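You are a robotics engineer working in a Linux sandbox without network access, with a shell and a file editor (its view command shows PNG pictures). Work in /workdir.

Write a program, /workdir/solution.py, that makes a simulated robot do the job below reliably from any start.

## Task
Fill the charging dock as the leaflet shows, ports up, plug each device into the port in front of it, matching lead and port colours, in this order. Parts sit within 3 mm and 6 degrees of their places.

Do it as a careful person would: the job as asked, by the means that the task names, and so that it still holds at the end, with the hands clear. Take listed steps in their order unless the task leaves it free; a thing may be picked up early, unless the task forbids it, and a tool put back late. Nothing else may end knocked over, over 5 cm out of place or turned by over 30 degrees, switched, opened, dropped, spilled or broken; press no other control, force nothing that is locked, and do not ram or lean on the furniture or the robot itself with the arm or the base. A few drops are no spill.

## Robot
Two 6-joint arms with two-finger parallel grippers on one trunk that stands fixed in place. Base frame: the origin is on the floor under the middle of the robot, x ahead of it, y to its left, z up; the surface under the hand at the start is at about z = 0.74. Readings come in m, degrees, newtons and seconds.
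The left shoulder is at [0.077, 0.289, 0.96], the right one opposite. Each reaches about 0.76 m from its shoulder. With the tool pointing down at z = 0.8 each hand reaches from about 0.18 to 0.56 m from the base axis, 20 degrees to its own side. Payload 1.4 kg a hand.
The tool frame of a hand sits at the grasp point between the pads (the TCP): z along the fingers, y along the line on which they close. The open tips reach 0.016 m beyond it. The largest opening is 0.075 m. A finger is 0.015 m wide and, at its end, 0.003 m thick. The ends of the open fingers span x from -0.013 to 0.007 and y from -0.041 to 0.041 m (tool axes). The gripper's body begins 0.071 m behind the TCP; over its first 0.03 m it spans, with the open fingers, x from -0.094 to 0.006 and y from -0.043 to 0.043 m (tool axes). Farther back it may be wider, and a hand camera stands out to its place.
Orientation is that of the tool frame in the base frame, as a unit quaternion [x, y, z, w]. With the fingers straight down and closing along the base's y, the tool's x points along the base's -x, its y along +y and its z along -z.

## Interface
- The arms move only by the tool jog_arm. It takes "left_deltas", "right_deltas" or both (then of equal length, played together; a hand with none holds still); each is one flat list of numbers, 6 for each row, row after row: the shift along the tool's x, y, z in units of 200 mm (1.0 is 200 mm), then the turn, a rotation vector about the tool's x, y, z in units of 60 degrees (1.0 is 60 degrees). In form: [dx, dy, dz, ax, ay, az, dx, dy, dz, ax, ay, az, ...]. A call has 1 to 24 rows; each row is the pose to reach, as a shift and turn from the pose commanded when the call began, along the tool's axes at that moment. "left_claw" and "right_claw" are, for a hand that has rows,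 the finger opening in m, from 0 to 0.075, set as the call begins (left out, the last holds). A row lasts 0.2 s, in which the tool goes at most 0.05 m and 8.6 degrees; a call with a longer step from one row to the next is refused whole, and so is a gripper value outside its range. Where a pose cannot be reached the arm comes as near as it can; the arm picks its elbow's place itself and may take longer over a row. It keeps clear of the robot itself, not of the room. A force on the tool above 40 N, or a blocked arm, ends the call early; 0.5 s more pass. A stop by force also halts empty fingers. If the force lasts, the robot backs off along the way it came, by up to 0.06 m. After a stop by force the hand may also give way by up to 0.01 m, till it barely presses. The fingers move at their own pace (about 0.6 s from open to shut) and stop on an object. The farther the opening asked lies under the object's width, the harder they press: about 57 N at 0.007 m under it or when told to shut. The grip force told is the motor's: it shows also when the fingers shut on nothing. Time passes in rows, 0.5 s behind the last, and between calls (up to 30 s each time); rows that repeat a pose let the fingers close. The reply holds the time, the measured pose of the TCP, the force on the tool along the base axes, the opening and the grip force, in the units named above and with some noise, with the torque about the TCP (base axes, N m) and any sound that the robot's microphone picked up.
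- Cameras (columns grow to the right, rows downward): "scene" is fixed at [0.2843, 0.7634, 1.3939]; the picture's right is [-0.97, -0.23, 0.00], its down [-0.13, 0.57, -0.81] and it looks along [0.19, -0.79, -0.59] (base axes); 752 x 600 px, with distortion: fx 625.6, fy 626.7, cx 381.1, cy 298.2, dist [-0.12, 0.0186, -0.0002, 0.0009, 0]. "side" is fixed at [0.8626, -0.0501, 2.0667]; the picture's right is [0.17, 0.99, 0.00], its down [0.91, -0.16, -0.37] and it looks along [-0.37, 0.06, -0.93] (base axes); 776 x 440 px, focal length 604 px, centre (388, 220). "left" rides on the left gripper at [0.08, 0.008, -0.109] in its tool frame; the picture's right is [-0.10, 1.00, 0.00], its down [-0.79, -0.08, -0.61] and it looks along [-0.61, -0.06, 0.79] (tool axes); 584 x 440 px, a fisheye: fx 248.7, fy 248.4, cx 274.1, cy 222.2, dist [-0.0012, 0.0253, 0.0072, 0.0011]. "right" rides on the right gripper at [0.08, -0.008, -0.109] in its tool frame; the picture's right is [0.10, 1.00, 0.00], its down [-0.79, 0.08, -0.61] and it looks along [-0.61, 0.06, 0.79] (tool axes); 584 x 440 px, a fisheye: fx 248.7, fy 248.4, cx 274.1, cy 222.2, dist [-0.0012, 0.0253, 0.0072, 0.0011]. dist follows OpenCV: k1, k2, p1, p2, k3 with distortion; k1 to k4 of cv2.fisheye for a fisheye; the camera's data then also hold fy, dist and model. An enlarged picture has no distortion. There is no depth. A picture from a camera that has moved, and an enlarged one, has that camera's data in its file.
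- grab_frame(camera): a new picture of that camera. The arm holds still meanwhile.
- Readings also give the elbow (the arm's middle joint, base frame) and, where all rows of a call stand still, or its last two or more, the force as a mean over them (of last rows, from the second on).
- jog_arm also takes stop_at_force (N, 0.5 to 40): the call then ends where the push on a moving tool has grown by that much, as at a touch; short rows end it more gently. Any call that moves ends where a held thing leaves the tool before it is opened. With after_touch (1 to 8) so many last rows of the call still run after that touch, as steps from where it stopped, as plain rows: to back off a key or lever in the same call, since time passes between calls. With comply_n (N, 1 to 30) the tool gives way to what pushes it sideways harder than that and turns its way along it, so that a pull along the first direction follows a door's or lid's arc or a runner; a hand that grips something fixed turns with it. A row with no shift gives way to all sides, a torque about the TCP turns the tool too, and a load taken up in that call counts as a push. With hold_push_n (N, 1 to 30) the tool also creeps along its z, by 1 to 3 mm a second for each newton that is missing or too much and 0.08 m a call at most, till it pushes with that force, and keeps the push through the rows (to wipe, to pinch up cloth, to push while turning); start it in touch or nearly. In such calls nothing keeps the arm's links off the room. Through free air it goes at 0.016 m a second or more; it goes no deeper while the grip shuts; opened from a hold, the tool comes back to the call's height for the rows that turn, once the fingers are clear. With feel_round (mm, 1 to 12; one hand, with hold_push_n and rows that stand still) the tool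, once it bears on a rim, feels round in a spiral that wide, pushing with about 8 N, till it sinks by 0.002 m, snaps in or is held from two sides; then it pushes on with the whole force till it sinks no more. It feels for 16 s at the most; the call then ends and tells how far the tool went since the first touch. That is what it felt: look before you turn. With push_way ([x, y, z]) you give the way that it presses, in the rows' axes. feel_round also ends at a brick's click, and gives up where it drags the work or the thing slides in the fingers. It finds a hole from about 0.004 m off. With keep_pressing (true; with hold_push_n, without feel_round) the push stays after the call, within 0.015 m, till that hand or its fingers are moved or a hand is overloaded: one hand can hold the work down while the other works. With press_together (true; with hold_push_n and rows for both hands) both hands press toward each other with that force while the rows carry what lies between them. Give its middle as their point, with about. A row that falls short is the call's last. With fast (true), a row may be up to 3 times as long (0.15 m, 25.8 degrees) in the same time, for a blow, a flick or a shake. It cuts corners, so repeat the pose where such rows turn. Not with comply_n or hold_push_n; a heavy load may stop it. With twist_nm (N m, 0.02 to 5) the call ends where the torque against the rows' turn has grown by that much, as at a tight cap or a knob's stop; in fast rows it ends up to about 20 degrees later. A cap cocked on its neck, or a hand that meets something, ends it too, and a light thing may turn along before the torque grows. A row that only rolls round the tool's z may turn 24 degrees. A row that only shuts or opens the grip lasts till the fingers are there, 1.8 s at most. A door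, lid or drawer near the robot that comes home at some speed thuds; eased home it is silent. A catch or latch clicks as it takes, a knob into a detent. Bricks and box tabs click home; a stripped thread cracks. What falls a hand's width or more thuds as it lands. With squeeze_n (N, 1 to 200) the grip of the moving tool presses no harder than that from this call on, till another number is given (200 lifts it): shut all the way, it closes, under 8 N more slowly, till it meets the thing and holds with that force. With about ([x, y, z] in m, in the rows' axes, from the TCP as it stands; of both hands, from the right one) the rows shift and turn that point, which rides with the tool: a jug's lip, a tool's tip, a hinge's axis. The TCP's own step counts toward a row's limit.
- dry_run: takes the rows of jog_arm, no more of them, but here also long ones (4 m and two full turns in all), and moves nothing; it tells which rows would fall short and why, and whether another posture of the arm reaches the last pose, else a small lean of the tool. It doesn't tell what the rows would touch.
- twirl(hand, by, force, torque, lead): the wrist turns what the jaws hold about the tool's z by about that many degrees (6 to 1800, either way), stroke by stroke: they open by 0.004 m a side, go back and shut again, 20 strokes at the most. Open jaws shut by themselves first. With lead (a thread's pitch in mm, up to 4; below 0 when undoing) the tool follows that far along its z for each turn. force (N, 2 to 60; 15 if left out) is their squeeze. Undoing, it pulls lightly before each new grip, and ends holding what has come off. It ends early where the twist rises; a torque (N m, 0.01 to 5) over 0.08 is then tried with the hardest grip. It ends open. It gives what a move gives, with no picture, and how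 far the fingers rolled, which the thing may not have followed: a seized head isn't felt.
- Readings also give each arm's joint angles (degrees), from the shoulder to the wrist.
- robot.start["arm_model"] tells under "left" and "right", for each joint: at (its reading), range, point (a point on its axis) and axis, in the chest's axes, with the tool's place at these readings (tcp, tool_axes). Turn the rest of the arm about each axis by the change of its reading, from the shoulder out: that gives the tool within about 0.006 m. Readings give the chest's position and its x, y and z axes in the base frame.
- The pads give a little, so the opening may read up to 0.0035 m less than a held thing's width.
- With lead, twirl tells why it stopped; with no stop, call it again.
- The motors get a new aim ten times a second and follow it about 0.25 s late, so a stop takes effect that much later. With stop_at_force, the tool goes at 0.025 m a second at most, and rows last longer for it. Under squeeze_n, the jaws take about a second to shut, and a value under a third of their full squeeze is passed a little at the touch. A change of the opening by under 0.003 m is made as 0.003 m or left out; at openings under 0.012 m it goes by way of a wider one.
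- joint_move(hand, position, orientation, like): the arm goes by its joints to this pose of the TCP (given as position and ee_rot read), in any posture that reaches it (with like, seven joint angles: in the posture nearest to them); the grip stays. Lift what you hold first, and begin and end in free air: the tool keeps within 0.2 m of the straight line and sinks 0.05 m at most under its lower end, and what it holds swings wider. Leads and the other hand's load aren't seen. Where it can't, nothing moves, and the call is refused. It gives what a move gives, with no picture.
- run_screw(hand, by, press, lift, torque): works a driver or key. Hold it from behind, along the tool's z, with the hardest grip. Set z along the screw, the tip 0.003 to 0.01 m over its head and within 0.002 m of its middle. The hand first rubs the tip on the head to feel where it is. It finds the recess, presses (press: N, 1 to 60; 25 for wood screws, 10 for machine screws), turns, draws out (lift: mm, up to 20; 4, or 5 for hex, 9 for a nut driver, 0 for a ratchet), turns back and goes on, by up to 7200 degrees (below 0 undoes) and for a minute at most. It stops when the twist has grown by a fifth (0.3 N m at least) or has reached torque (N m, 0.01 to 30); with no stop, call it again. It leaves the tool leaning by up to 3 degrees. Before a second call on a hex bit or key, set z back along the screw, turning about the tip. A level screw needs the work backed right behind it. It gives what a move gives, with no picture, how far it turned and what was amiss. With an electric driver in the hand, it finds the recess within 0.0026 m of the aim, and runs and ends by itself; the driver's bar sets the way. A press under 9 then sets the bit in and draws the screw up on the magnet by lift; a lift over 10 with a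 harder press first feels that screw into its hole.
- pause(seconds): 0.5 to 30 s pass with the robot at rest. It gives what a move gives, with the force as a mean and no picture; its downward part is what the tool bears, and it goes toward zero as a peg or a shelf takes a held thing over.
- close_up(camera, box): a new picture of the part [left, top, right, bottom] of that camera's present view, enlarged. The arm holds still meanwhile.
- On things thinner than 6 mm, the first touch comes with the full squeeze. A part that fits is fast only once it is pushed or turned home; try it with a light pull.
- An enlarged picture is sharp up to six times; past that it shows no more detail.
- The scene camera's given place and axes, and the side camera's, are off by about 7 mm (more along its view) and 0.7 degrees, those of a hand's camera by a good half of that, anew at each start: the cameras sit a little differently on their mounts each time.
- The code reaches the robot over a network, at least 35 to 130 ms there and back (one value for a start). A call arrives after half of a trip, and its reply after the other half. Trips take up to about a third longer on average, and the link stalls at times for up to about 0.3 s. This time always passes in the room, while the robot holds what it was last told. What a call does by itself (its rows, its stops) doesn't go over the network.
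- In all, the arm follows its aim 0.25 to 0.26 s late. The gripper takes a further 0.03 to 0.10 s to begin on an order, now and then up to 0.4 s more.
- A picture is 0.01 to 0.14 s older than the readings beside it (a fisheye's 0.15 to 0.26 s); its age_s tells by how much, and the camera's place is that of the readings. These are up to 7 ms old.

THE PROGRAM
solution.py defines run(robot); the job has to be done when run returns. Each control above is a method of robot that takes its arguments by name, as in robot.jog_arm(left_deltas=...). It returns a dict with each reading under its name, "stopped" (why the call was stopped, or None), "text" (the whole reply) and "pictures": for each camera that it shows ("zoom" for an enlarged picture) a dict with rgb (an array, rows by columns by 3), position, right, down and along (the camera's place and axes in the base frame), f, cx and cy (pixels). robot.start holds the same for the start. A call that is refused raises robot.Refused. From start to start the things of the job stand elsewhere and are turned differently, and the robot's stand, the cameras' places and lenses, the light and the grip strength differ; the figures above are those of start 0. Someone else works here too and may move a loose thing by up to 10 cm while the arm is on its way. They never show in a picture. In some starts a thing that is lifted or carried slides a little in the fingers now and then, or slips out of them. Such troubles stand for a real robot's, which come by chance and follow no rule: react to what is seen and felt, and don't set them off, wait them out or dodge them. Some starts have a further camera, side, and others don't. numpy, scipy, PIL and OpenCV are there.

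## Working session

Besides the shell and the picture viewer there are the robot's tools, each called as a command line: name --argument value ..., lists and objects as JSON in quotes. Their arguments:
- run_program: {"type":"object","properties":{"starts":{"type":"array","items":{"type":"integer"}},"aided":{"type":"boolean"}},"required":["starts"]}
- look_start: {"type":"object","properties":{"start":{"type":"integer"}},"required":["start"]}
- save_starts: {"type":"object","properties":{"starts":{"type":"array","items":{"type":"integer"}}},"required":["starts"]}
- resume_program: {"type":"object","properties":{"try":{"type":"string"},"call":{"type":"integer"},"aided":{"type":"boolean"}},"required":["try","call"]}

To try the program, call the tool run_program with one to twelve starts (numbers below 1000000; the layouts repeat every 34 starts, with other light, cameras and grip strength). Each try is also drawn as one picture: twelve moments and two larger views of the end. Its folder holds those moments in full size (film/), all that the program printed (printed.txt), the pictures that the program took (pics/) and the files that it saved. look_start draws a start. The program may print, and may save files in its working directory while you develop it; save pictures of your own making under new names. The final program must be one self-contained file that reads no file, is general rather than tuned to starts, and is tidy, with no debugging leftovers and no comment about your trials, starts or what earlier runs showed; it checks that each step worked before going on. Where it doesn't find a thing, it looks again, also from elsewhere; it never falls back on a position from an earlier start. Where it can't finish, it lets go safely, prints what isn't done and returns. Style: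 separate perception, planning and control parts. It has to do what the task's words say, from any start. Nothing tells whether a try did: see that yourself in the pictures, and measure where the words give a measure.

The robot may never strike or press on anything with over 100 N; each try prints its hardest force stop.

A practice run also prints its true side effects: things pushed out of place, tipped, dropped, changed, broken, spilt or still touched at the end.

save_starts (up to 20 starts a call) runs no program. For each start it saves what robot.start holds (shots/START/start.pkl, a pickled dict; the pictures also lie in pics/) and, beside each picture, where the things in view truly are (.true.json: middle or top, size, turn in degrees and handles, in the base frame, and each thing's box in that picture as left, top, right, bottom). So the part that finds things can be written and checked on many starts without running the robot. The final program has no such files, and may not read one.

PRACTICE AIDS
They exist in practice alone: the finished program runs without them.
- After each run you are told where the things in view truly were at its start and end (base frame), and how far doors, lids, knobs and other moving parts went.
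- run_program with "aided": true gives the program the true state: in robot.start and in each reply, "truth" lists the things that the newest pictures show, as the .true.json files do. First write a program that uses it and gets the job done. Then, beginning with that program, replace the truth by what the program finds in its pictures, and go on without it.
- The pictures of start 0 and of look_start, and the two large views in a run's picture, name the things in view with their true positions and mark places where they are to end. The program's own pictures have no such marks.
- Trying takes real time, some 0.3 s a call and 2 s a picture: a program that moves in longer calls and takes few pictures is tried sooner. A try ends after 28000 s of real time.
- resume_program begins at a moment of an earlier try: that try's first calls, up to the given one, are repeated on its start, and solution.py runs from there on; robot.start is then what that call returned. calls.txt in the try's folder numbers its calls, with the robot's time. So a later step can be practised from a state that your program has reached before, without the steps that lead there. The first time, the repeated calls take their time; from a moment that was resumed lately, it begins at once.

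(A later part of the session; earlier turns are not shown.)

```bash
cd /workdir && wc -l src/*.py && cat src/00_head.py src/10_parts.py src/40_scene.py
```

```text
   173 src/00_head.py
   135 src/10_parts.py
   297 src/20_view.py
    55 src/30_dock.py
    15 src/32_fingers.py
   134 src/34_search.py
    88 src/36_fit.py
    58 src/38_leads.py
   217 src/40_scene.py
    81 src/50_kin.py
    88 src/52_calib.py
   129 src/54_plan.py
   125 src/56_grip.py
    94 src/58_places.py
   157 src/70_arm.py
   386 src/72_eyes.py
   268 src/80_hands.py
   216 src/90_job.py
  2716 total
"""Fill the charging dock as its leaflet shows and plug every device in."""
import contextlib
from dataclasses import dataclass, replace
import itertools

import cv2
import numpy as np
from scipy import ndimage
from scipy.sparse.csgraph import dijkstra
from scipy.spatial import ConvexHull
from scipy.spatial.transform import Rotation

MM = 0.001
TABLE_Z = 0.74
X, Y, Z = np.eye(3)


class Setback(Exception):
    """A step did not go as planned; the job takes stock and tries again."""


# ======================================================================
# Geometry. A frame is a 4 x 4 matrix; most helpers also take stacks of them.
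# ======================================================================

def unit(v):
    v = np.asarray(v, float)
    return v / np.maximum(np.linalg.norm(v, axis=-1, keepdims=True), 1e-12)


def dot(a, b):
    return np.sum(a * b, axis=-1)


def cross_matrix(vector):
    return np.cross(np.eye(3), np.asarray(vector, float)[..., None, :])


def spin(vector):
    """Rotation matrix of a rotation vector in radians."""
    angle, cross = np.linalg.norm(vector, axis=-1)[..., None, None] / np.pi, cross_matrix(vector)
    return np.eye(3) + np.sinc(angle) * cross + 0.5 * np.sinc(angle / 2) ** 2 * cross @ cross


def turn(axis, degrees):
    return spin(np.radians(degrees)[..., None] * np.asarray(axis, float))


def pose(position=(0, 0, 0), rotation=np.eye(3)):
    frame = np.zeros(np.broadcast_shapes(np.shape(position)[:-1], np.shape(rotation)[:-2]) + (4, 4))
    frame[..., :3, :3], frame[..., :3, 3], frame[..., 3, 3] = rotation, position, 1
    return frame


def inverse(frame):
    return np.linalg.inv(frame)


def apply(frame, points):
    """Points carried by one frame; a stack of frames gives a stack of point sets."""
    shift = frame[:3, 3] if frame.ndim == 2 else frame[..., None, :3, 3]
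    return np.asarray(points, float) @ frame[..., :3, :3].swapaxes(-1, -2) + shift


def shifted(frame, shift):
    """The frame moved along the axes that it is given in."""
    return pose(frame[..., :3, 3] + shift, frame[..., :3, :3])


def nudged(frame, step):
    """The frame shifted and turned about its own axes by a 6-vector."""
    return frame @ pose(step[..., :3], spin(step[..., 3:]))


def gap(frame, other):
    """The 6-vector that nudges one frame onto the other."""
    relative = inverse(frame) @ other
    return np.concatenate([relative[..., :3, 3], Rotation.from_matrix(relative[..., :3, :3]).as_rotvec()], -1)


def apart(frame, other):
    """Distance in metres and angle in degrees between two frames."""
    step = gap(frame, other)
    return np.linalg.norm(step[..., :3], axis=-1), np.degrees(np.linalg.norm(step[..., 3:], axis=-1))


def adjoint(frame):
    """Carries a 6-vector from a frame's own axes to the axes that the frame is given in."""
    rotation = frame[:3, :3]
    return np.block([[rotation, cross_matrix(frame[:3, 3]) @ rotation], [np.zeros((3, 3)), rotation]])


def line(start, goal, step=10 * MM, degrees=4.0):
    """Frames on the straight way from one frame to another, without the first."""
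    distance, angle = apart(start, goal)
    count = int(max(distance / step, angle / degrees)) + 1
    return nudged(start, np.arange(1, count + 1)[:, None] / count * gap(start, goal))


def flat_pose(x, y, z, yaw):
    return pose((x, y, z), turn(Z, yaw))


def yaw_of(frame):
    return heading(frame[:3, 0])


def heading(vector):
    return np.degrees(np.arctan2(vector[..., 1], vector[..., 0]))


def wrap(degrees, period=360.0):
    return (degrees + period / 2) % period - period / 2


def spreads(shift_mm, turn_degrees):
    """Standard deviations of a 6-vector."""
    return np.r_[np.broadcast_to(shift_mm, 3) * MM, np.radians(np.broadcast_to(turn_degrees, 3))]


def lattice(xs, ys, zs):
    return np.array(list(itertools.product(xs, ys, zs)), float)


CUBE = lattice(*[(-0.5, 0.5)] * 3)


class Solid:
    """A convex body, given by its corners and the planes of its faces."""

    def __init__(self, corners, normals, offsets):
        self.corners, self.normals, self.offsets = corners, normals, offsets

    @staticmethod
    def box(frame, size):
        size = np.asarray(size, float)
        return Solid(CUBE * size, np.vstack([np.eye(3), -np.eye(3)]), np.tile(size / 2, 2)).placed(frame)

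    @staticmethod
    def rod(start, end, width):
        along = unit(end - start)
        across = unit(np.cross(along, np.eye(3)[np.abs(along).argmin()]))
        frame = pose((start + end) / 2, np.c_[across, np.cross(along, across), along])
        return Solid.box(frame, (width, width, np.linalg.norm(end - start) + width))

    @staticmethod
    def hull(corners):
        planes = np.unique(ConvexHull(corners).equations.round(6), axis=0)
        return Solid(corners, planes[:, :3], -planes[:, 3])

    def placed(self, frame):
        normals = self.normals @ frame[:3, :3].T
        return Solid(apply(frame, self.corners), normals, self.offsets + normals @ frame[:3, 3])

    def distance(self, points):
        """How far points lie outside a box; below zero inside."""
        heights = points @ self.normals.T - self.offsets
        return np.linalg.norm(np.maximum(heights, 0), axis=-1) + np.minimum(heights.max(-1), 0)

    def entry(self, eye, points, margin=0.0):
        """At what share of the way from the eye to each point the body, grown by a margin, begins."""
        height = eye @ self.normals.T - self.offsets - margin
        rate = (points - eye) @ self.normals.T
        crossing = -height / np.where(np.abs(rate) < 1e-12, 1e-12, rate)
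        enter = np.maximum(np.where(rate < 0, crossing, 0).max(-1), 0)
        return np.where(enter < np.where(rate >= 0, crossing, np.inf).min(-1), enter, np.inf)


def in_sight(eye, points, solids, margin=MM):
    seen = np.ones(points.shape[:-1], bool)
    for solid in solids:
        seen &= solid.entry(eye, points, margin) >= 1
    return seen

# ======================================================================
# The parts, by their own measures
# ======================================================================
# Dock frame: origin in the middle of the top face, x from the ports to the pockets,
# y toward the red port, z up.

DOCK_SIZE = np.array([140, 260, 36]) * MM
DOCK_SOLIDS = [Solid.box(pose(-DOCK_SIZE[2] / 2 * Z), DOCK_SIZE), Solid.box(pose((0, 0, -0.032)), (0.026, 0.306, 0.008))]
ROW_X = 27 * MM
PORT_X = -43 * MM
SLOT_Y = np.array([112, 56, 0, -56, -112]) * MM
BAY_Y = np.array([84, 28, -28, -84]) * MM
SLOT_SIZE = np.array([56.7, 5.7]) * MM
POCKET_SIZES = np.array([[60.2, 11.3], [59.2, 27.2], [47.2, 18.2], [41.2, 33.2]]) * MM
SLOT_DEPTH, POCKET_DEPTH = 16 * MM, 22 * MM
COLOURS = ("red", "white", "blue", "yellow")
RING_SIZE = np.array([30, 36, 1]) * MM
SOCKET_RIM, SOCKET_HOLE = np.array([(5.2, 11.0), (3.8, 9.7)]) * MM
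CORD_RADIUS, LEAD_LENGTH = 1.75 * MM, 0.38


@dataclass
class Tint:
    """A colour as multiples of the table's red, green and blue, and how far its logarithms stray."""
    ratios: tuple
    hue_spread: float = 0.22
    shade_spread: float = 0.45


TINTS = {
    "table": Tint((1.0, 1.0, 1.0), 0.025), "dock": Tint((0.43, 0.47, 0.58)), "hole": Tint((0.15, 0.16, 0.2)),
    "red": Tint((1.0, 0.38, 0.35), 0.25), "white": Tint((0.98, 1.005, 1.07), 0.033, 0.4),
    "blue": Tint((0.3, 0.62, 1.25), 0.3), "yellow": Tint((1.15, 1.0, 0.38), 0.25),
    "teal": Tint((0.25, 0.5, 0.55), 0.2), "pink": Tint((0.86, 0.64, 0.72), 0.08),
    "grey": Tint((0.66, 0.675, 0.725), 0.04), "black": Tint((0.17, 0.17, 0.17), 0.3, 0.7),
    "wood": Tint((0.84, 0.71, 0.55), 0.06), "finger": Tint((0.3, 0.3, 0.33)),
}


@dataclass
class Block:
    """A box with rounded edges."""
    centre: np.ndarray
    size: np.ndarray
    rounding: float
    tint: str

    @staticmethod
    def upright(x, y, low, high, rounding, tint):
        """A block on the z axis; measures in millimetres."""
        return Block(np.array([0, 0, low + high]) / 2 * MM, np.array([x, y, high - low]) * MM, rounding * MM, tint)

    def solid(self):
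        return Solid.box(pose(self.centre), self.size)


@dataclass(eq=False)
class Shape:
    """A loose part. Its frame sits at the end that goes in first, with the dock's axes when it is in place."""
    name: str
    blocks: list
    has_port: bool = False

    @property
    def body(self):
        return self.blocks[0]

    @property
    def size(self):
        return np.r_[self.body.size[:2], self.body.centre[2] + self.body.size[2] / 2]

    @property
    def is_plug(self):
        return len(self.blocks) > 1

    @property
    def tip(self):
        """The length of a plug's metal end."""
        return self.blocks[1].size[2]

    @property
    def marks(self):
        """Points that tell a plug's ends apart, each with 1 where the lead's colour shows and 0 where not."""
        if not self.is_plug:
            return np.zeros((0, 4))
        behind = [(0, 0, self.size[2] + z * MM, 1) for z in (2.5, 6, 9.5)]
        return np.array(behind + [(0, 0, z * MM, 0) for z in (-4, -2, 3)])

    def solid(self, frame):
        return Solid.box(frame @ pose(self.size[2] / 2 * Z), self.size)

    def skin(self):
        """Points all over the part's edges and faces."""
        points = lattice(*(np.linspace(-0.5, 0.5, int(extent / (9 * MM)) + 2) for extent in self.size))
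        return (points[np.abs(points).max(1) == 0.5] + 0.5 * Z) * self.size


DIVIDER = Shape("divider", [Block.upright(55.5, 4.5, 0, 60, 1.3, "grey")])
RACK = Shape("rack", [Block.upright(80, 219, 0, 20.5, 0.3, "wood")])
RACK_SLOTS = pose(lattice([0], np.arange(-88, 93, 36), [5]) * MM)
DEVICES = (
    Shape("phone", [Block.upright(59, 10, 0, 124, 2, "black")], True),
    Shape("big battery pack", [Block.upright(58, 26, 0, 104, 2.5, "white")], True),
    Shape("slim battery pack", [Block.upright(46, 17, 0, 92, 2, "pink")], True),
    Shape("speaker", [Block.upright(40, 32, 0, 80, 2.5, "teal")], True),
)
WIDE_PLUGS = tuple(Shape(f"wide {colour} plug", [Block.upright(9, 16.8, 8.7, 34.4, 1.6, colour),
                                                 Block.upright(4.5, 12, 0, 8.7, 0.4, "")]) for colour in COLOURS)
NARROW_PLUGS = tuple(Shape(f"narrow {colour} plug", [Block.upright(7.5, 12.9, 6.5, 32.2, 1.3, colour),
                                                     Block.upright(2.7, 8.4, 0, 6.5, 0.4, "")]) for colour in COLOURS)


# The gripper, in the tool frame: a finger's reach toward -x and its thickness at each z, in millimetres.
FINGER_Z, FINGER_BACK, FINGER_THICKNESS = (-71, -62, -12, 15.5), (-94, -85, -31, -5), (28, 28, 7.7, 3)
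FINGER_FRONT = 6
WIDE_OPEN = 0.075
PALM = Solid.box(pose((-0.044, 0, -0.086)), (0.1, 0.1, 0.03))
WRIST_SOLIDS = [Solid.box(pose((-0.044, 0, -0.16)), (0.075, 0.075, 0.13)),
                Solid.box(pose((0.05, 0, -0.118)), (0.11, 0.04, 0.035))]
ROBOT_STAND = [Solid.box(pose((0.05, y, 0.87)), (0.11, 0.11, 0.26)) for y in (-0.3, 0.3)]
ROBOT_STAND.append(Solid.box(pose((-0.02, 0, 0.8)), (0.37, 0.9, 0.2)))


def finger_section(z, opening, across=2):
    """Points around both fingers at one depth."""
    xs = np.linspace(np.interp(z, FINGER_Z, FINGER_BACK), FINGER_FRONT, across)
    points = lattice(xs, (0, np.interp(z, FINGER_Z, FINGER_THICKNESS)), [z]) * MM + opening / 2 * Y
    return points, points * (1, -1, 1)


def gripper_solids(opening):
    sections = [finger_section(z, opening) for z in FINGER_Z]
    return [PALM] + [Solid.hull(np.vstack([section[side] for section in chosen]))
                     for side in (0, 1) for chosen in (sections[:3], sections[2:])]


# ======================================================================
# Perception: what is known of the table
# ======================================================================

UNEXPLORED = Solid.box(pose((0.5, 0, 0.81)), (0.64, 1.2, 0.15))
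TABLE_AREA = np.array([(0.17, -0.66), (0.8, 0.62)])


@dataclass(eq=False)
class Place:
    """Where a part can be left: on the table, or `depth` deep in its `host`. A deep place without one is in the dock."""
    seat: np.ndarray
    depth: float = 0.0
    host: "Part" = None
    fee: float = 0.0

    @property
    def frame(self):
        return self.seat if self.host is None else self.host.frame @ self.seat

    @property
    def is_socket(self):
        return self.host is not None and self.host.shape.has_port

    @property
    def most_tilt(self):
        """How far from upright a hand may work here."""
        return 82 if self.is_socket else 58 if self.depth else 90

    @property
    def mouth(self):
        return self.frame @ pose(self.depth * Z)


@dataclass(eq=False)
class Part:
    """A loose thing. It has no frame while it is lost or held, and no place unless it was left in one."""
    shape: Shape
    frame: np.ndarray = None
    place: Place = None

    @property
    def middle(self):
        return apply(self.frame, self.shape.body.centre)

    @property
    def depth(self):
        return self.place.depth if self.place else 0.0

    @property
    def solid(self):
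        return self.shape.solid(self.frame)

    @property
    def standing(self):
        return self.frame is not None and self.frame[2, 2] > 0.9

    @property
    def is_loose_plug(self):
        return self.shape.is_plug and not self.depth

    @property
    def grip_frame(self):
        """The pose to plan a grip on."""
        return squared(self.shape, self.frame) if self.is_loose_plug else self.frame

    def sits_in(self, places):
        """Whether the part is in one of some places, the right way up and all the way down."""
        if self.place not in places or not self.standing:
            return False
        return abs((inverse(self.place.frame) @ self.frame)[2, 3]) < (1.0 if self.shape.is_plug else 3.0) * MM


@dataclass(eq=False)
class Lead:
    """A lead's plugs, and the dock's port and the device's socket that they belong in."""
    wide: Part
    narrow: Part
    port: Place
    socket: Place
    handled: bool = False
    tugs: int = 0
    attempts: int = 0

    @property
    def colour(self):
        return self.wide.shape.body.tint

    @property
    def ends(self):
        return (self.wide, self.port), (self.narrow, self.socket)

    @property
    def open_ends(self):
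        return [(plug, goal) for plug, goal in self.ends if not plug.sits_in([goal])]

    @property
    def loose_plugs(self):
        return [plug for plug in (self.wide, self.narrow) if plug.is_loose_plug]

    @property
    def waiting_spot(self):
        """Where on the table a plug's tip is handiest: toward the right shoulder, with the cord stretched out from the port."""
        port = self.port.frame[:3, 3]
        back = np.clip(port[0] - 0.25, 0.2, 0.26)
        return np.array([port[0] - back, port[1] - np.sqrt(0.28 ** 2 - back ** 2), TABLE_Z])

    @property
    def outward(self):
        return unit((self.waiting_spot - self.port.frame[:3, 3]) * (1, 1, 0))

    def tether(self, plug=None):
        """Where the cord leaves a seated plug, other than the given one; None if there is none."""
        tails = [apply(other.frame, other.shape.size[2] * Z) for other, _ in self.ends if other.depth and other is not plug]
        return tails[0] if tails else None

    @property
    def tips(self):
        return np.array([plug.frame[:3, 3] for plug in self.loose_plugs if plug.frame is not None])

    def distance_to_tips(self, points):
        return np.linalg.norm(points[:, None] - self.tips, axis=-1).min(1)

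    def stir(self):
        """Forgets where the loose plugs were: the cord drags them along."""
        for plug in self.loose_plugs:
            plug.frame = plug.place = None


class Scene:
    """The dock and the parts, in a base frame that is pinned to the dock."""

    def __init__(self):
        self.dock, self.slots, self.pockets, self.leads = None, [], [], []
        self.rack = Part(RACK)
        self.rack_slots = [Place(slot, RACK.size[2] - slot[2, 3], self.rack) for slot in RACK_SLOTS]
        self.dividers = [Part(DIVIDER, None, place) for place in self.rack_slots[1:]]
        self.devices = [Part(DEVICES[0], None, self.rack_slots[0])] + [Part(shape) for shape in DEVICES[1:]]
        self.plugs = []
        self.cells = level_grid(*TABLE_AREA.T, TABLE_Z, 4 * MM)
        self.bare = np.zeros(self.cells.shape[:2], bool)
        self.surveyed = False

    @property
    def parts(self):
        return [self.rack, *self.dividers, *self.devices, *self.plugs]

    def set_dock(self, frame):
        self.dock = frame
        self.slots, self.pockets, ports = (
            [Place(frame @ pose((x, y, -depth)), depth) for y in ys]
            for x, ys, depth in ((ROW_X, SLOT_Y, SLOT_DEPTH), (ROW_X, BAY_Y, POCKET_DEPTH), (PORT_X, BAY_Y, WIDE_PLUGS[0].tip)))
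        for wide, narrow, port, device in zip(WIDE_PLUGS, NARROW_PLUGS, ports, self.devices):
            socket = Place(pose((device.shape.size[2] - narrow.tip) * Z), narrow.tip, device)
            self.leads.append(Lead(Part(wide), Part(narrow), port, socket))
            self.plugs += self.leads[-1].loose_plugs

    def set_rack(self, frame):
        """Puts the rack somewhere, with all that stands in it."""
        self.rack.frame = frame
        for part in self.within(self.rack_slots):
            part.frame = part.place.frame

    def loose_ends(self):
        """What is not done yet."""
        ends = [(part, self.slots) for part in self.dividers]
        ends += [(part, self.pockets[k:k + 1]) for k, part in enumerate(self.devices)]
        ends += [(plug, [goal]) for lead in self.leads for plug, goal in lead.ends]
        return [part for part, goals in ends if not part.sits_in(goals)]

    def lead_of(self, plug):
        return next(lead for lead in self.leads if plug in (lead.wide, lead.narrow))

    def within(self, places):
        return [part for part in self.parts if part.place in places]

    def empty(self, places):
        return [place for place in places if not any(part.place is place for part in self.parts)]

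    def solids(self, *without):
        """Everything of known place, but for some parts."""
        solids = [part.solid for part in self.parts if part.frame is not None and part not in without]
        if self.dock is not None:
            solids += [solid.placed(self.dock) for solid in DOCK_SOLIDS]
        return solids + ROBOT_STAND

    def obstacles(self, *without):
        """What an arm has to keep clear of: till the next survey after a surprise, that is the whole table."""
        return self.solids(*without) + [UNEXPLORED] * (not self.surveyed)

    def landmarks(self, place, view):
        """The edges of what a deep place is in."""
        host = place.host
        if host is None:
            return DOCK_EDGES.placed(self.dock)
        edges = shape_edges(host.shape, view, host.frame)
        return (Edges.join([edges, RACK_EDGES]) if host is self.rack else edges).placed(host.frame)

    def note_bare(self, view):
        """Keeps track of where nothing lies on the table."""
        ratios = cv2.GaussianBlur(view.image, (0, 0), 0.8) / view.table
        other = np.max([likeness(ratios, name) for name in (*COLOURS, "black")], 0)
        bare = view.sample(view.project(self.cells), (other < 0.1 + 1.5 * likeness(ratios, "table")).astype(np.float32))
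        seen = view.sees(self.cells, self.solids())
        self.bare[seen] = bare[seen] > 0.5

    def free_spots(self, part, room):
        """Points of the table with nothing else within some distance."""
        free = self.bare.copy()
        if part.frame is not None:
            free |= part.solid.distance(self.cells + 3 * MM * Z) < 8 * MM
        for solid in self.solids(part):
            free &= solid.distance(self.cells + 3 * MM * Z) > 6 * MM
        spots = ndimage.distance_transform_edt(np.pad(free, 1), 4 * MM)[1:-1, 1:-1] > room
        return self.cells[::7, ::7][spots[::7, ::7]]
```

```bash
cd /workdir && cat src/80_hands.py
```

```text
# ======================================================================
# Control: picking up and putting in
# ======================================================================

TAPS = np.vstack([np.zeros(3), turn(Z, np.array([180, 60, 300, 0, 120, 240])) @ X])


@dataclass
class Hold:
    arm: Arm
    part: Part
    grip: Grip
    setbacks: int = 0

    @property
    def frame(self):
        """Where the part is."""
        return self.arm.tool @ inverse(self.grip.tool)

    def seen_at(self, frame):
        self.grip = Grip(inverse(frame) @ self.arm.tool, self.grip.width)
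        self.arm.load = replace(self.arm.load, points=apply(inverse(self.grip.tool), self.part.shape.skin()))

    def bearing(self, frame, newtons):
        """The aims at which the part stays at a pose and pushes down with each of some forces."""
        return self.arm.chain.bearing(frame @ self.grip.tool, frame[:3, 3], newtons)


class Hands:
    """Moves one part at a time, and checks each step by sight and by the arm's readings."""

    def __init__(self, scene, eyes):
        self.scene, self.eyes, self.hold = scene, eyes, None

    def seize(self, arm, part, grip, play):
        """Closes the fingers on a part. Tells False if a close look shows that it needs another grip."""
        self.eyes.call(arm)
        above = lambda height: shifted(part.grip_frame @ grip.tool, height * way_out(part.frame, part.grip_frame @ grip.tool))
        arm.reopen(grip.opening(play), self.scene.obstacles())
        arm.travel(above(STAND_OFF), self.scene.obstacles())
        planned = part.grip_frame
        seen = self.eyes.measure(arm, part)
        if not seen:
            self.eyes.insist(part)
        distance, angle = apart(planned, part.grip_frame)
        if distance > 8 * MM or angle > 8:
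            return False
        if not seen:
            self.eyes.call(arm)
            arm.travel(above(STAND_OFF), self.scene.obstacles())
            self.eyes.measure(arm, part)
        arm.slide(above(26 * MM))
        arm.settle(above(0 if part.standing else 4 * MM), 0.6)
        if not part.standing:
            arm.slide(above(-3 * MM), 2.5 * MM)
        grip = grip.closed_at(inverse(part.grip_frame) @ arm.tool)
        arm.set_fingers(0.0)
        print("  gripped", arm.opening * 1000, grip.width * 1000, arm.force)
        if part.is_loose_plug:
            grip = min(grip, grip.rolled(part.shape), key=lambda option: abs(arm.opening - option.width))
        if abs(arm.opening - grip.width) > 3.7 * MM:
            self.release(arm, grip.opening(play), part.frame)
            raise Setback(f"the fingers missed the {part.shape.name}")
        self.hold = Hold(arm, part, grip)
        arm.load = Load(apply(inverse(grip.tool), part.shape.skin()))
        return True

    def lift(self):
        arm, part = self.hold.arm, self.hold.part
        if part.shape.is_plug:
            lead = self.scene.lead_of(part)
            lead.stir()
            lead.handled, arm.load.tether, arm.load.leash = True, lead.tether(part), LEAD_LENGTH - 0.08
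        rise, part.frame, part.place = part.depth + 25 * MM, None, None
        arm.slide(shifted(arm.aim, rise * Z), 5 * MM)
        self.check_hold()

    def check_hold(self):
        hold = self.hold
        if hold.arm.opening < hold.grip.width - 3.7 * MM:
            hold.arm.load, self.hold = NO_LOAD, None
            raise Setback(f"the {hold.part.shape.name} slipped out")

    def take_stock(self):
        """After a surprise: forgets a part that is no longer in the fingers."""
        if self.hold is not None:
            self.hold.setbacks += 1
            self.hold.arm.set_fingers(0.0)
            with contextlib.suppress(Setback):
                self.check_hold()

    def release(self, arm, opening, frame):
        """Opens the fingers and backs them off a part."""
        arm.set_fingers(opening)
        arm.load, self.hold = NO_LOAD, None
        arm.slide(shifted(arm.aim, STAND_OFF * way_out(frame, arm.aim)), 7 * MM)

    def hover(self, frame):
        """Brings the held part to a little above a pose, from higher up, so that the joints' friction acts one way."""
        arm, tools = self.hold.arm, shifted(frame @ self.hold.grip.tool, np.c_[[15, 15, 13, 11, 9]] * MM * Z)
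        arm.play(np.concatenate([line(arm.aim, tools[0], 6 * MM), tools[1:]]))

    def align(self, place, mouth):
        """Looks at the held part above the mouth of its place, and again if that brings a big correction."""
        for _ in range(3):
            self.hover(mouth)
            self.check_hold()
            expected = self.hold.frame
            self.eyes.gauge(self.hold, place)
            print("  align", gap(mouth, self.hold.frame) * U)
            if np.all(np.abs(gap(expected, self.hold.frame)) < spreads(4, 3)):
                return

    def home_in(self, mouth, place=None):
        """Lowers the held part to just above a pose in small steps that make up for the arm's lag, with a last look at a place."""
        hold = self.hold
        self.hover(mouth)
        for height in (7, 5.5, 4, 3, 2, 1.5, 1.2):
            if height == 3 and place is not None:
                self.eyes.gauge(hold, place)
            if height < 2 and np.abs(gap(mouth, hold.frame)[:2]).max() < 0.55 * MM:
                break
            hold.arm.make_up(inverse(hold.grip.tool), 0.7)
            hold.arm.slide(shifted(mouth @ hold.grip.tool, height * MM * Z))
            print("  home", gap(mouth, hold.frame) * U, hold.arm.force)

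    def tap_in(self, place, mouth, scatter):
        """Dips the held part into the mouth of its place, each time a little elsewhere, till it goes in."""
        hold = self.hold
        for aside in TAPS * scatter:
            self.home_in(shifted(mouth, aside), None if aside.any() else place)
            hold.arm.play(shifted(mouth @ hold.grip.tool, aside + np.c_[[1, 0, -1, -2, -3.5, -5, -6]] * MM * Z))
            print("  tap", aside[:2] * 1000, gap(mouth, hold.frame) * U, hold.arm.force)
            if (hold.frame - mouth)[2, 3] < -3.7 * MM:
                return True
        return False

    def set_down(self, frame):
        """Lowers the held part till it bears, then takes the push off. Tells whether it got all the way down."""
        hold, arm = self.hold, self.hold.arm
        home = frame @ hold.grip.tool
        give = (hold.bearing(frame, [1.0])[0] @ inverse(hold.grip.tool) - frame)[:3, 3]
        pushing = shifted(home, -np.c_[[2, 4, 5]] * MM * (0.25 * Z + 0.75 * give / give[2]))
        arm.play(np.concatenate([line(arm.aim, home, 2.5 * MM), pushing]))
        print("  down", gap(frame, hold.frame) * U, arm.force)
        height = (hold.frame - frame)[2, 3]
        arm.slide(shifted(home, max(height - MM, -3 * MM) * Z))
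        return height < 3.5 * MM

    def press_home(self, mouth, frame):
        """Presses the held plug onto its port, harder and harder. Tells whether it is heard to snap in."""
        hold, arm = self.hold, self.hold.arm
        entered, pushed, arm.snapped = shifted(mouth, -2.5 * MM * Z), 0, False
        arm.slide(entered @ hold.grip.tool, 1.2 * MM)
        print("  dip", gap(frame, hold.frame) * U, arm.force)
        for newtons in (5, 10, 15, 20, *range(24, 41, 3)):
            arm.play(hold.bearing(entered, np.linspace(pushed, newtons, 4)))
            pushed = newtons
            print("  press", newtons, gap(frame, hold.frame) * U, arm.force, arm.snapped)
            if arm.snapped or np.linalg.norm(arm.force) > 33:
                break
        if arm.snapped:
            arm.play(hold.bearing(frame, [pushed, min(pushed + 3, 25)]))
        arm.play(hold.bearing(frame if arm.snapped else entered, np.linspace(pushed, 0, 9)))
        print("  down", gap(frame, hold.frame) * U, arm.force, arm.snapped)
        return arm.snapped

    def carry(self, mouth):
        """Takes the held part to above a pose."""
        hold, arm = self.hold, self.hold.arm
        self.eyes.call(arm)
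        obstacles = self.scene.obstacles(hold.part)
        above = shifted(mouth @ hold.grip.tool, np.c_[[20, 35, 50, 65]] * MM * Z)
        room = arm.planner.clearance(above, obstacles, arm.opening, arm.load)
        room = np.where(arm.planner.slack(above) > 2, np.minimum(room, Planner.MARGIN), -1)
        arm.travel(above[room.argmax()], obstacles, pace=0.7)
        self.check_hold()

    def put(self, place, frame):
        hold, arm = self.hold, self.hold.arm
        mouth = frame @ pose(place.depth * Z)
        self.carry(mouth)
        for attempt, aside in enumerate(TAPS):
            if hold.part.shape.is_plug and attempt % 3 == 0:
                self.eyes.post_watcher(hold, place)
            self.align(place, mouth)
            if hold.part.shape.is_plug:
                self.home_in(shifted(mouth, 0.6 * MM * aside), place)
                if self.press_home(shifted(mouth, 0.6 * MM * aside), frame):
                    break
            elif (not place.depth or self.tap_in(place, mouth, (0.9 + 0.2 * attempt) * MM)) and self.set_down(frame):
                break
        else:
            arm.slide(shifted(mouth @ hold.grip.tool, 20 * MM * Z), 5 * MM)
            raise Setback(f"the {hold.part.shape.name} does not go in")
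        self.leave(place, frame)

    def leave(self, place, frame):
        """Lets go of the held part in its place, and looks whether it stays there."""
        hold = self.hold
        hold.part.frame, hold.part.place = frame, place
        self.release(hold.arm, hold.grip.opening(RELEASE_PLAY), frame)
        if not self.eyes.measure(hold.arm, hold.part, 2.0):
            self.eyes.insist(hold.part)
        if hold.part.sits_in(self.scene.pockets):
            hold.part.frame = frame

    def lay_aside(self, frame):
        """Sets the held part on the table by feel. Where it comes to rest has to be seen anew."""
        hold = self.hold
        self.carry(frame)
        hold.arm.slide(shifted(frame @ hold.grip.tool, -4 * MM * Z), 4 * MM)
        self.release(hold.arm, hold.grip.opening(RELEASE_PLAY), frame)

    def let_down(self):
        """Lowers the held part straight down till it touches something, and lets go of it there."""
        hold = self.hold
        with contextlib.suppress(Setback):
            hold.arm.slide(shifted(hold.arm.aim, (TABLE_Z - hold.arm.tool[2, 3]) * Z), 5 * MM, stop_at_force=10)
        self.release(hold.arm, hold.grip.opening(RELEASE_PLAY), hold.frame)

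    def touch_down(self, arm, tool, opening):
        """Sets the fingertips on the table by feel. Tells how far above the pose the arm then aims."""
        self.eyes.call(arm)
        arm.reopen(opening, self.scene.obstacles())
        arm.travel(shifted(tool, STAND_OFF * Z), self.scene.obstacles())
        arm.slide(shifted(tool, 18 * MM * Z), 6 * MM)
        for height in (13, 9):
            arm.make_up()
            arm.slide(shifted(tool, height * MM * Z), 3 * MM)
        free = arm.force[2]
        for height in range(1, -16, -3):
            arm.slide(shifted(tool, height * MM * Z), 3 * MM)
            print("  touch", height, (arm.tool - tool)[:3, 3] * 1000, arm.force, free)
            if arm.force[2] > free + 6:
                break
        return height * MM

    def rake(self, arm, lead, stroke):
        """Draws a cord closer with the shut fingers."""
        height = self.touch_down(arm, stroke[0], 0.0)
        lead.stir()
        arm.play(shifted(stroke, (height + MM) * Z))
        arm.slide(shifted(stroke[-1], STAND_OFF * Z))

    def tug(self, arm, lead, pinch, lifted, load, laying):
        """Lifts a lead by its cord and lays it down elsewhere."""
        self.touch_down(arm, pinch, PINCH_OPENING)
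        lead.stir()
        lead.tugs += 1
        arm.set_fingers(PINCH_WIDTH)
        print("  pinched", arm.opening * 1000, arm.squeeze)
        try:
            arm.slide(shifted(pinch, 0.02 * Z), 5 * MM)
            print("  lifted", arm.opening * 1000, arm.squeeze)
            if arm.squeeze < 3:
                raise Setback(f"the fingers missed the {lead.colour} lead")
            arm.load, lead.handled = load, True
            arm.slide(lifted)
            arm.travel(laying[0], self.scene.obstacles(), pace=0.5)
            arm.play(np.concatenate([laying[[0] * 6], laying]))
            print("  laid", arm.opening * 1000, arm.squeeze)
        finally:
            arm.load = NO_LOAD
            arm.set_fingers(PINCH_OPENING)
            arm.slide(shifted(arm.aim, STAND_OFF * Z))
```

```bash
cd /workdir && cat src/90_job.py; cat exp/log.py
```

```text
# ======================================================================
# The job
# ======================================================================

class Job:
    PATIENCE = 6

    def __init__(self, robot):
        self.arms = [Arm(robot, name, chain) for name, chain in chains_of(robot.start).items()]
        self.arms[0].partner, self.arms[1].partner = self.arms[::-1]
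        self.scene = Scene()
        self.eyes = Eyes(robot, self.arms, self.scene)
        self.hands = Hands(self.scene, self.eyes)

    @property
    def planners(self):
        return [arm.planner for arm in self.arms]

    def prepare(self):
        if self.scene.dock is None:
            for arm in self.arms:
                self.eyes.park(arm)
            self.eyes.find_dock()
            for camera in self.eyes.fixed:
                camera.register(self.scene.dock)
        for arm in self.arms:
            if len(arm.calibration.sightings) < 6:
                self.eyes.calibrate(arm)
        if not self.scene.surveyed and self.hands.hold is None:
            self.eyes.survey()

    def cheapest(self, parts, goals, choose, good_enough, without=(), extra=[]):
        """The best choice for any of some parts, by way of more and more stopovers till one is good enough."""
        for relays, limit in ((0, good_enough), (1, 50), (3, 50)):
            best = min(((*choose(Itinerary(part, goals, stopovers(self.scene, part, goals) if relays else [], relays, self.planners,
                                           self.scene.solids(part, *without) + extra)), part) for part in parts), key=lambda choice: choice[0])
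            if best[0] < limit:
                break
        return best

    def make_room(self, parts, goal, waiting):
        """Moves a device that keeps the arms from some parts or from their goal."""
        scene, points = self.scene, [goal.frame[:3, 3]] + [part.middle for part in parts]
        loose = [device for device in scene.devices if device.place not in scene.pockets and device not in parts + waiting]
        loose.sort(key=lambda device: np.linalg.norm(device.middle - points, axis=1).min())
        for count, device in enumerate(loose, 1):
            if np.isfinite(self.cheapest(parts, [goal], Itinerary.best_grip, 50, loose[:count])[0]):
                print("ROOM", device.shape.name)
                for_good = device.depth or not scene.empty(scene.slots)
                places = [scene.pockets[scene.devices.index(device)]] if for_good else aside_places(scene, device, points)
                return self.deliver([device], places, parts + waiting)
        raise Setback(f"no way for the {parts[0].shape.name}")

    def set_off(self, goals):
        """Puts the held part into a goal, or into the best place on the way there."""
        hold = self.hands.hold
        choose = lambda itinerary: itinerary.best_place(self.arms.index(hold.arm), hold.grip)
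        cost, place, frame, _ = self.cheapest([hold.part], goals, choose, 9 if hold.part.shape.is_plug else 6)
        print("PUT", round(cost, 1), place in goals, frame[:3, 3] * 1000)
        if np.isinf(cost):
            raise Setback(f"no place for the {hold.part.shape.name}")
        if hold.part.shape.is_plug and not place.depth:
            self.hands.lay_aside(frame)
        else:
            self.hands.put(place, frame)

    def give_up_hold(self):
        """Sets the held part down on the table as it is."""
        hold = self.hands.hold
        part, hand = hold.part, self.arms.index(hold.arm)
        near = self.scene.lead_of(part).waiting_spot if part.shape.is_plug else hold.frame[:3, 3]
        stances = [*LYING, hold.frame[:3, :3]] if part.shape.is_plug else [hold.frame[:3, :3]]
        places = table_places(part, stances, spots_near(self.scene, part, near[:2], 20), np.arange(0, 180, 30.0))
        cost, _, frame = Itinerary(part, places, [], 0, self.planners, self.scene.solids(part)).best_place(hand, hold.grip)
        print("ASIDE", part.shape.name, round(cost, 1), frame[:3, 3] * 1000)
        if np.isinf(cost):
            self.hands.let_down()
        else:
            self.hands.lay_aside(frame)

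    def advance(self, parts, goals):
        """Takes one of some parts a step on its way to one of some places. Tells whether there is a way."""
        if self.hands.hold is not None and self.hands.hold.part not in parts:
            self.give_up_hold()
            raise Setback("another part was in hand")
        if self.hands.hold is None:
            cost, hand, grip, play, part = self.cheapest(parts, goals, Itinerary.best_grip, 11)
            if np.isinf(cost):
                return False
            print("PICK", part.shape.name, round(cost, 1), self.arms[hand].name, Rotation.from_matrix((part.grip_frame @ grip.tool)[:3, :3] @ DOWN).as_euler("ZYX", True), play)
            if not self.hands.seize(self.arms[hand], part, grip, play):
                return True
            self.hands.lift()
        self.set_off(goals)
        return True

    def deliver(self, parts, goals, waiting=[]):
        """Brings one of some parts into one of some places."""
        for _ in range(10):
            if any(part.sits_in(goals) for part in parts):
                return
            if not self.advance(parts, goals):
                self.make_room(parts, goals[0], waiting)
        raise Setback(f"the {parts[0].shape.name} does not get to its place")

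    def fetch_early(self):
        """Brings closer any device that the dividers would cut off."""
        scene = self.scene
        fence = [DIVIDER.solid(slot.frame) for slot in scene.slots]
        for device, pocket in zip(scene.devices, scene.pockets):
            if not device.depth and np.isinf(self.cheapest([device], [pocket], Itinerary.best_grip, 50, scene.devices, fence)[0]):
                print("EARLY", device.shape.name)
                self.deliver([device], aside_places(scene, device, [scene.dock[:3, 3], scene.rack.middle]))

    def fill_dock(self):
        scene = self.scene
        if not scene.within(scene.slots):
            self.fetch_early()
        for index in reversed(range(len(scene.slots))):
            self.deliver([part for part in scene.dividers if part.place not in scene.slots[index + 1:]], [scene.slots[index]])
        for pocket, device in zip(scene.pockets[::-1], scene.devices[::-1]):
            self.deliver([device], [pocket])

    def is_handy(self, lead):
        """Whether a lead's next plug can go in from where it lies, and leave the other one where it can be reached."""
        plug, goal = lead.open_ends[0]
        if plug.frame is None:
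            return False
        cost = self.cheapest([plug], [goal], Itinerary.best_grip, 50)[0]
        print("HANDY", lead.colour, round(cost, 1), lead.tugs)
        if len(lead.loose_plugs) < 2 or lead.tugs >= 3:
            return cost < 50
        return cost < 50 and lead.narrow.frame is not None and np.linalg.norm(lead.narrow.middle - lead.waiting_spot) < 0.085

    def rearrange(self, lead):
        """Lays a lead down before the dock, or at least draws it closer. Tells whether there was a way to."""
        points, yaws = self.eyes.find_cord(lead)
        for arm in self.arms[::-1] if len(points) else ():
            for tug in tugs(self.scene, lead, arm.planner, points, yaws):
                print("TUG", len(points), tug[0][:3, 3] * 1000, Rotation.from_matrix(tug[0][:3, :3] @ DOWN).as_euler("ZYX", True), tug[2].hanging)
                self.hands.tug(arm, lead, *tug)
                return True
            for stroke in rakes(self.scene, lead, arm.planner, points, yaws):
                print("RAKE", len(points), stroke[0][:3, 3] * 1000, Rotation.from_matrix(stroke[0][:3, :3] @ DOWN).as_euler("ZYX", True))
                self.hands.rake(arm, lead, stroke)
                return True
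        print("NOTUG", len(points))
        return False

    def connect(self, lead):
        """Puts a lead's wide plug into the dock and its narrow one into the device."""
        for _ in range(14):
            if not lead.open_ends:
                return
            plug, goal = lead.open_ends[0]
            if self.hands.hold is None and plug.is_loose_plug:
                if plug.frame is None:
                    self.eyes.find_plugs(lead)
                if not self.is_handy(lead) and self.rearrange(lead):
                    continue
                if plug.frame is None:
                    raise Setback(f"the {plug.shape.name} is nowhere to be seen")
            if not self.advance([plug], [goal]):
                raise Setback(f"no way for the {plug.shape.name}")
        raise Setback(f"the {lead.colour} lead does not get to its place")

    def recover(self):
        """Takes stock after a setback."""
        scene, hands = self.scene, self.hands
        hands.take_stock()
        if hands.hold is not None and hands.hold.setbacks >= 2:
            self.give_up_hold()
        for lead in scene.leads:
            lead.stir()
        scene.surveyed = hands.hold is not None or all(part.shape.is_plug for part in scene.loose_ends())

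    def work(self):
        self.prepare()
        self.fill_dock()
        for lead in sorted(self.scene.leads, key=lambda lead: lead.attempts // 4):
            lead.attempts += 1
            self.connect(lead)
        self.eyes.inspect()

    def do(self):
        """Works till the job is done, or till setback follows setback without any headway."""
        fewest, patience = np.inf, self.PATIENCE
        while patience and self.scene.loose_ends():
            try:
                self.work()
            except Setback as setback:
                print("SETBACK", setback)
                with contextlib.suppress(Setback):
                    self.recover()
            left = len(self.scene.loose_ends())
            fewest, patience = min(left, fewest), self.PATIENCE if left < fewest else patience - 1
        self.finish()
        SNAP(self)

    def finish(self):
        """Lets go of anything held, takes the hands away and tells what is not done."""
        for let_go in (self.give_up_hold, self.hands.let_down):
            if self.hands.hold is not None:
                with contextlib.suppress(Setback):
                    let_go()
        for arm in self.arms:
            with contextlib.suppress(Setback):
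                self.eyes.park(arm)
        left = [part.shape.name for part in self.scene.loose_ends()]
        print("Not in place: " + ", ".join(left) if left else "The dock is filled and every device is plugged in.")


def run(robot):
    Job(robot).do()
import pickle as _pk, io as _io, zlib as _zl, base64 as _b64
def _shapes(g): return {s.name:s for s in (g['DIVIDER'],g['RACK'],*g['DEVICES'],*g['WIDE_PLUGS'],*g['NARROW_PLUGS'])}
def dump_job(job,g):
    class P(_pk.Pickler):
        def persistent_id(s,o):
            n=type(o).__name__
            if n=='_Rec': return ('robot',)
            if n=='Shape': return ('shape',o.name)
            if isinstance(o,type) and g.get(o.__name__) is o: return ('class',o.__name__)
            if o is job.scene.cells: return ('cells',)
            if n=='ndarray' and o.ndim==3 and o.size>300000: return ('zeros',o.shape,o.dtype.str)
            if n=='Generator': return ('rng',)
    f=_io.BytesIO(); P(f,2).dump(job); return _b64.b85encode(_zl.compress(f.getvalue(),9)).decode()
def load_job(text,robot,g):
    class Un(_pk.Unpickler):
        def persistent_load(s,p):
            if p[0]=='robot': return robot
            if p[0]=='shape': return _shapes(g)[p[1]]
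            if p[0]=='class': return g[p[1]]
            if p[0]=='cells': return g['Scene']().cells
            if p[0]=='rng': return np.random.default_rng(1)
            return np.zeros(p[1],p[2])
    return Un(_io.BytesIO(_zl.decompress(_b64.b85decode(text)))).load()
import pickle as _pk, builtins as _b, io as _io, traceback as _tb, time as _tm
class _Rec:
    def __init__(s, robot):
        s._r=robot; s.start=robot.start; s.Refused=robot.Refused; s.log=[('start',{},s._strip(robot.start))]
    def _strip(s,r):
        d={k:v for k,v in r.items() if k!='pictures'}
        d['pictures']={k:{a:b for a,b in v.items() if a!='rgb'} for k,v in r.get('pictures',{}).items()}
        return d
    def __getattr__(s,name):
        if name.startswith('_'): raise AttributeError(name)
        f=getattr(s._r,name)
        def call(**kw):
            if _tm.time()-_T0>_LIMIT: raise KeyboardInterrupt
            try: r=f(**kw)
            except s.Refused as e:
                s.log.append((name,kw,{'refused':str(e)})); raise
            s.log.append((name,kw,s._strip(r))); return r
        return call
_run=run
_out=_io.StringIO()
_rec=None
def print(*a,**k):
    _b.print(f'[{len(_rec.log)-1 if _rec else 0}]',*a,**k,file=_out)
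NOTES=[]
_VIEWS={}
_vinit=View.__init__
def _vi(self,picture,table=None):
    _vinit(self,picture,table); self.call=len(_rec.log)-1
    if self.call:
        for k,v in _VIEWS.items():
            if not isinstance(v,tuple) and k<self.call-60: _VIEWS[k]=_vpack(v)
        _VIEWS[self.call]=self
def _vpack(v): return (v.frame,v.table,[(s.corners,s.normals,s.offsets) for s in v.blockers])
View.__init__=_vi
_SNAPS={}
def SNAP(job): _SNAPS[len(_rec.log)-1]=dump_job(job,globals())
def _snapped(f):
    def g(self,*a,**k):
        if _rec and len(_rec.log)-1 not in _SNAPS: SNAP(self)
        return f(self,*a,**k)
    return g
for _n in ('advance','connect','set_off','rearrange'):
    if hasattr(Job,_n): setattr(Job,_n,_snapped(getattr(Job,_n)))
U=np.r_[[1000]*3,[57.3]*3]
_T0=_tm.time(); _LIMIT=2700
_work=Job.work
def _w(self):
    try: _work(self)
    except Setback: raise
    except Exception:
        _tb.print_exc(file=_out); raise Setback('BUG')
Job.work=_w
def run(robot):
    global _rec
    np.set_printoptions(linewidth=200,suppress=True,precision=2)
    _rec=_Rec(robot); t0=_tm.time()
    try: _run(_rec)
    except BaseException:
        _tb.print_exc(limit=-3,file=_out)
    finally:
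        print('real',int(_tm.time()-t0),'cpu',int(_tm.process_time()))
        _pk.dump((_rec.log,NOTES,{k:v if isinstance(v,tuple) else _vpack(v) for k,v in _VIEWS.items()}),open('log.pkl','wb'))
        _pk.dump(_SNAPS,open('snaps.pkl','wb'))
        open('out.txt','w').write(_out.getvalue())
        _b.print(_out.getvalue()[-250:])
```

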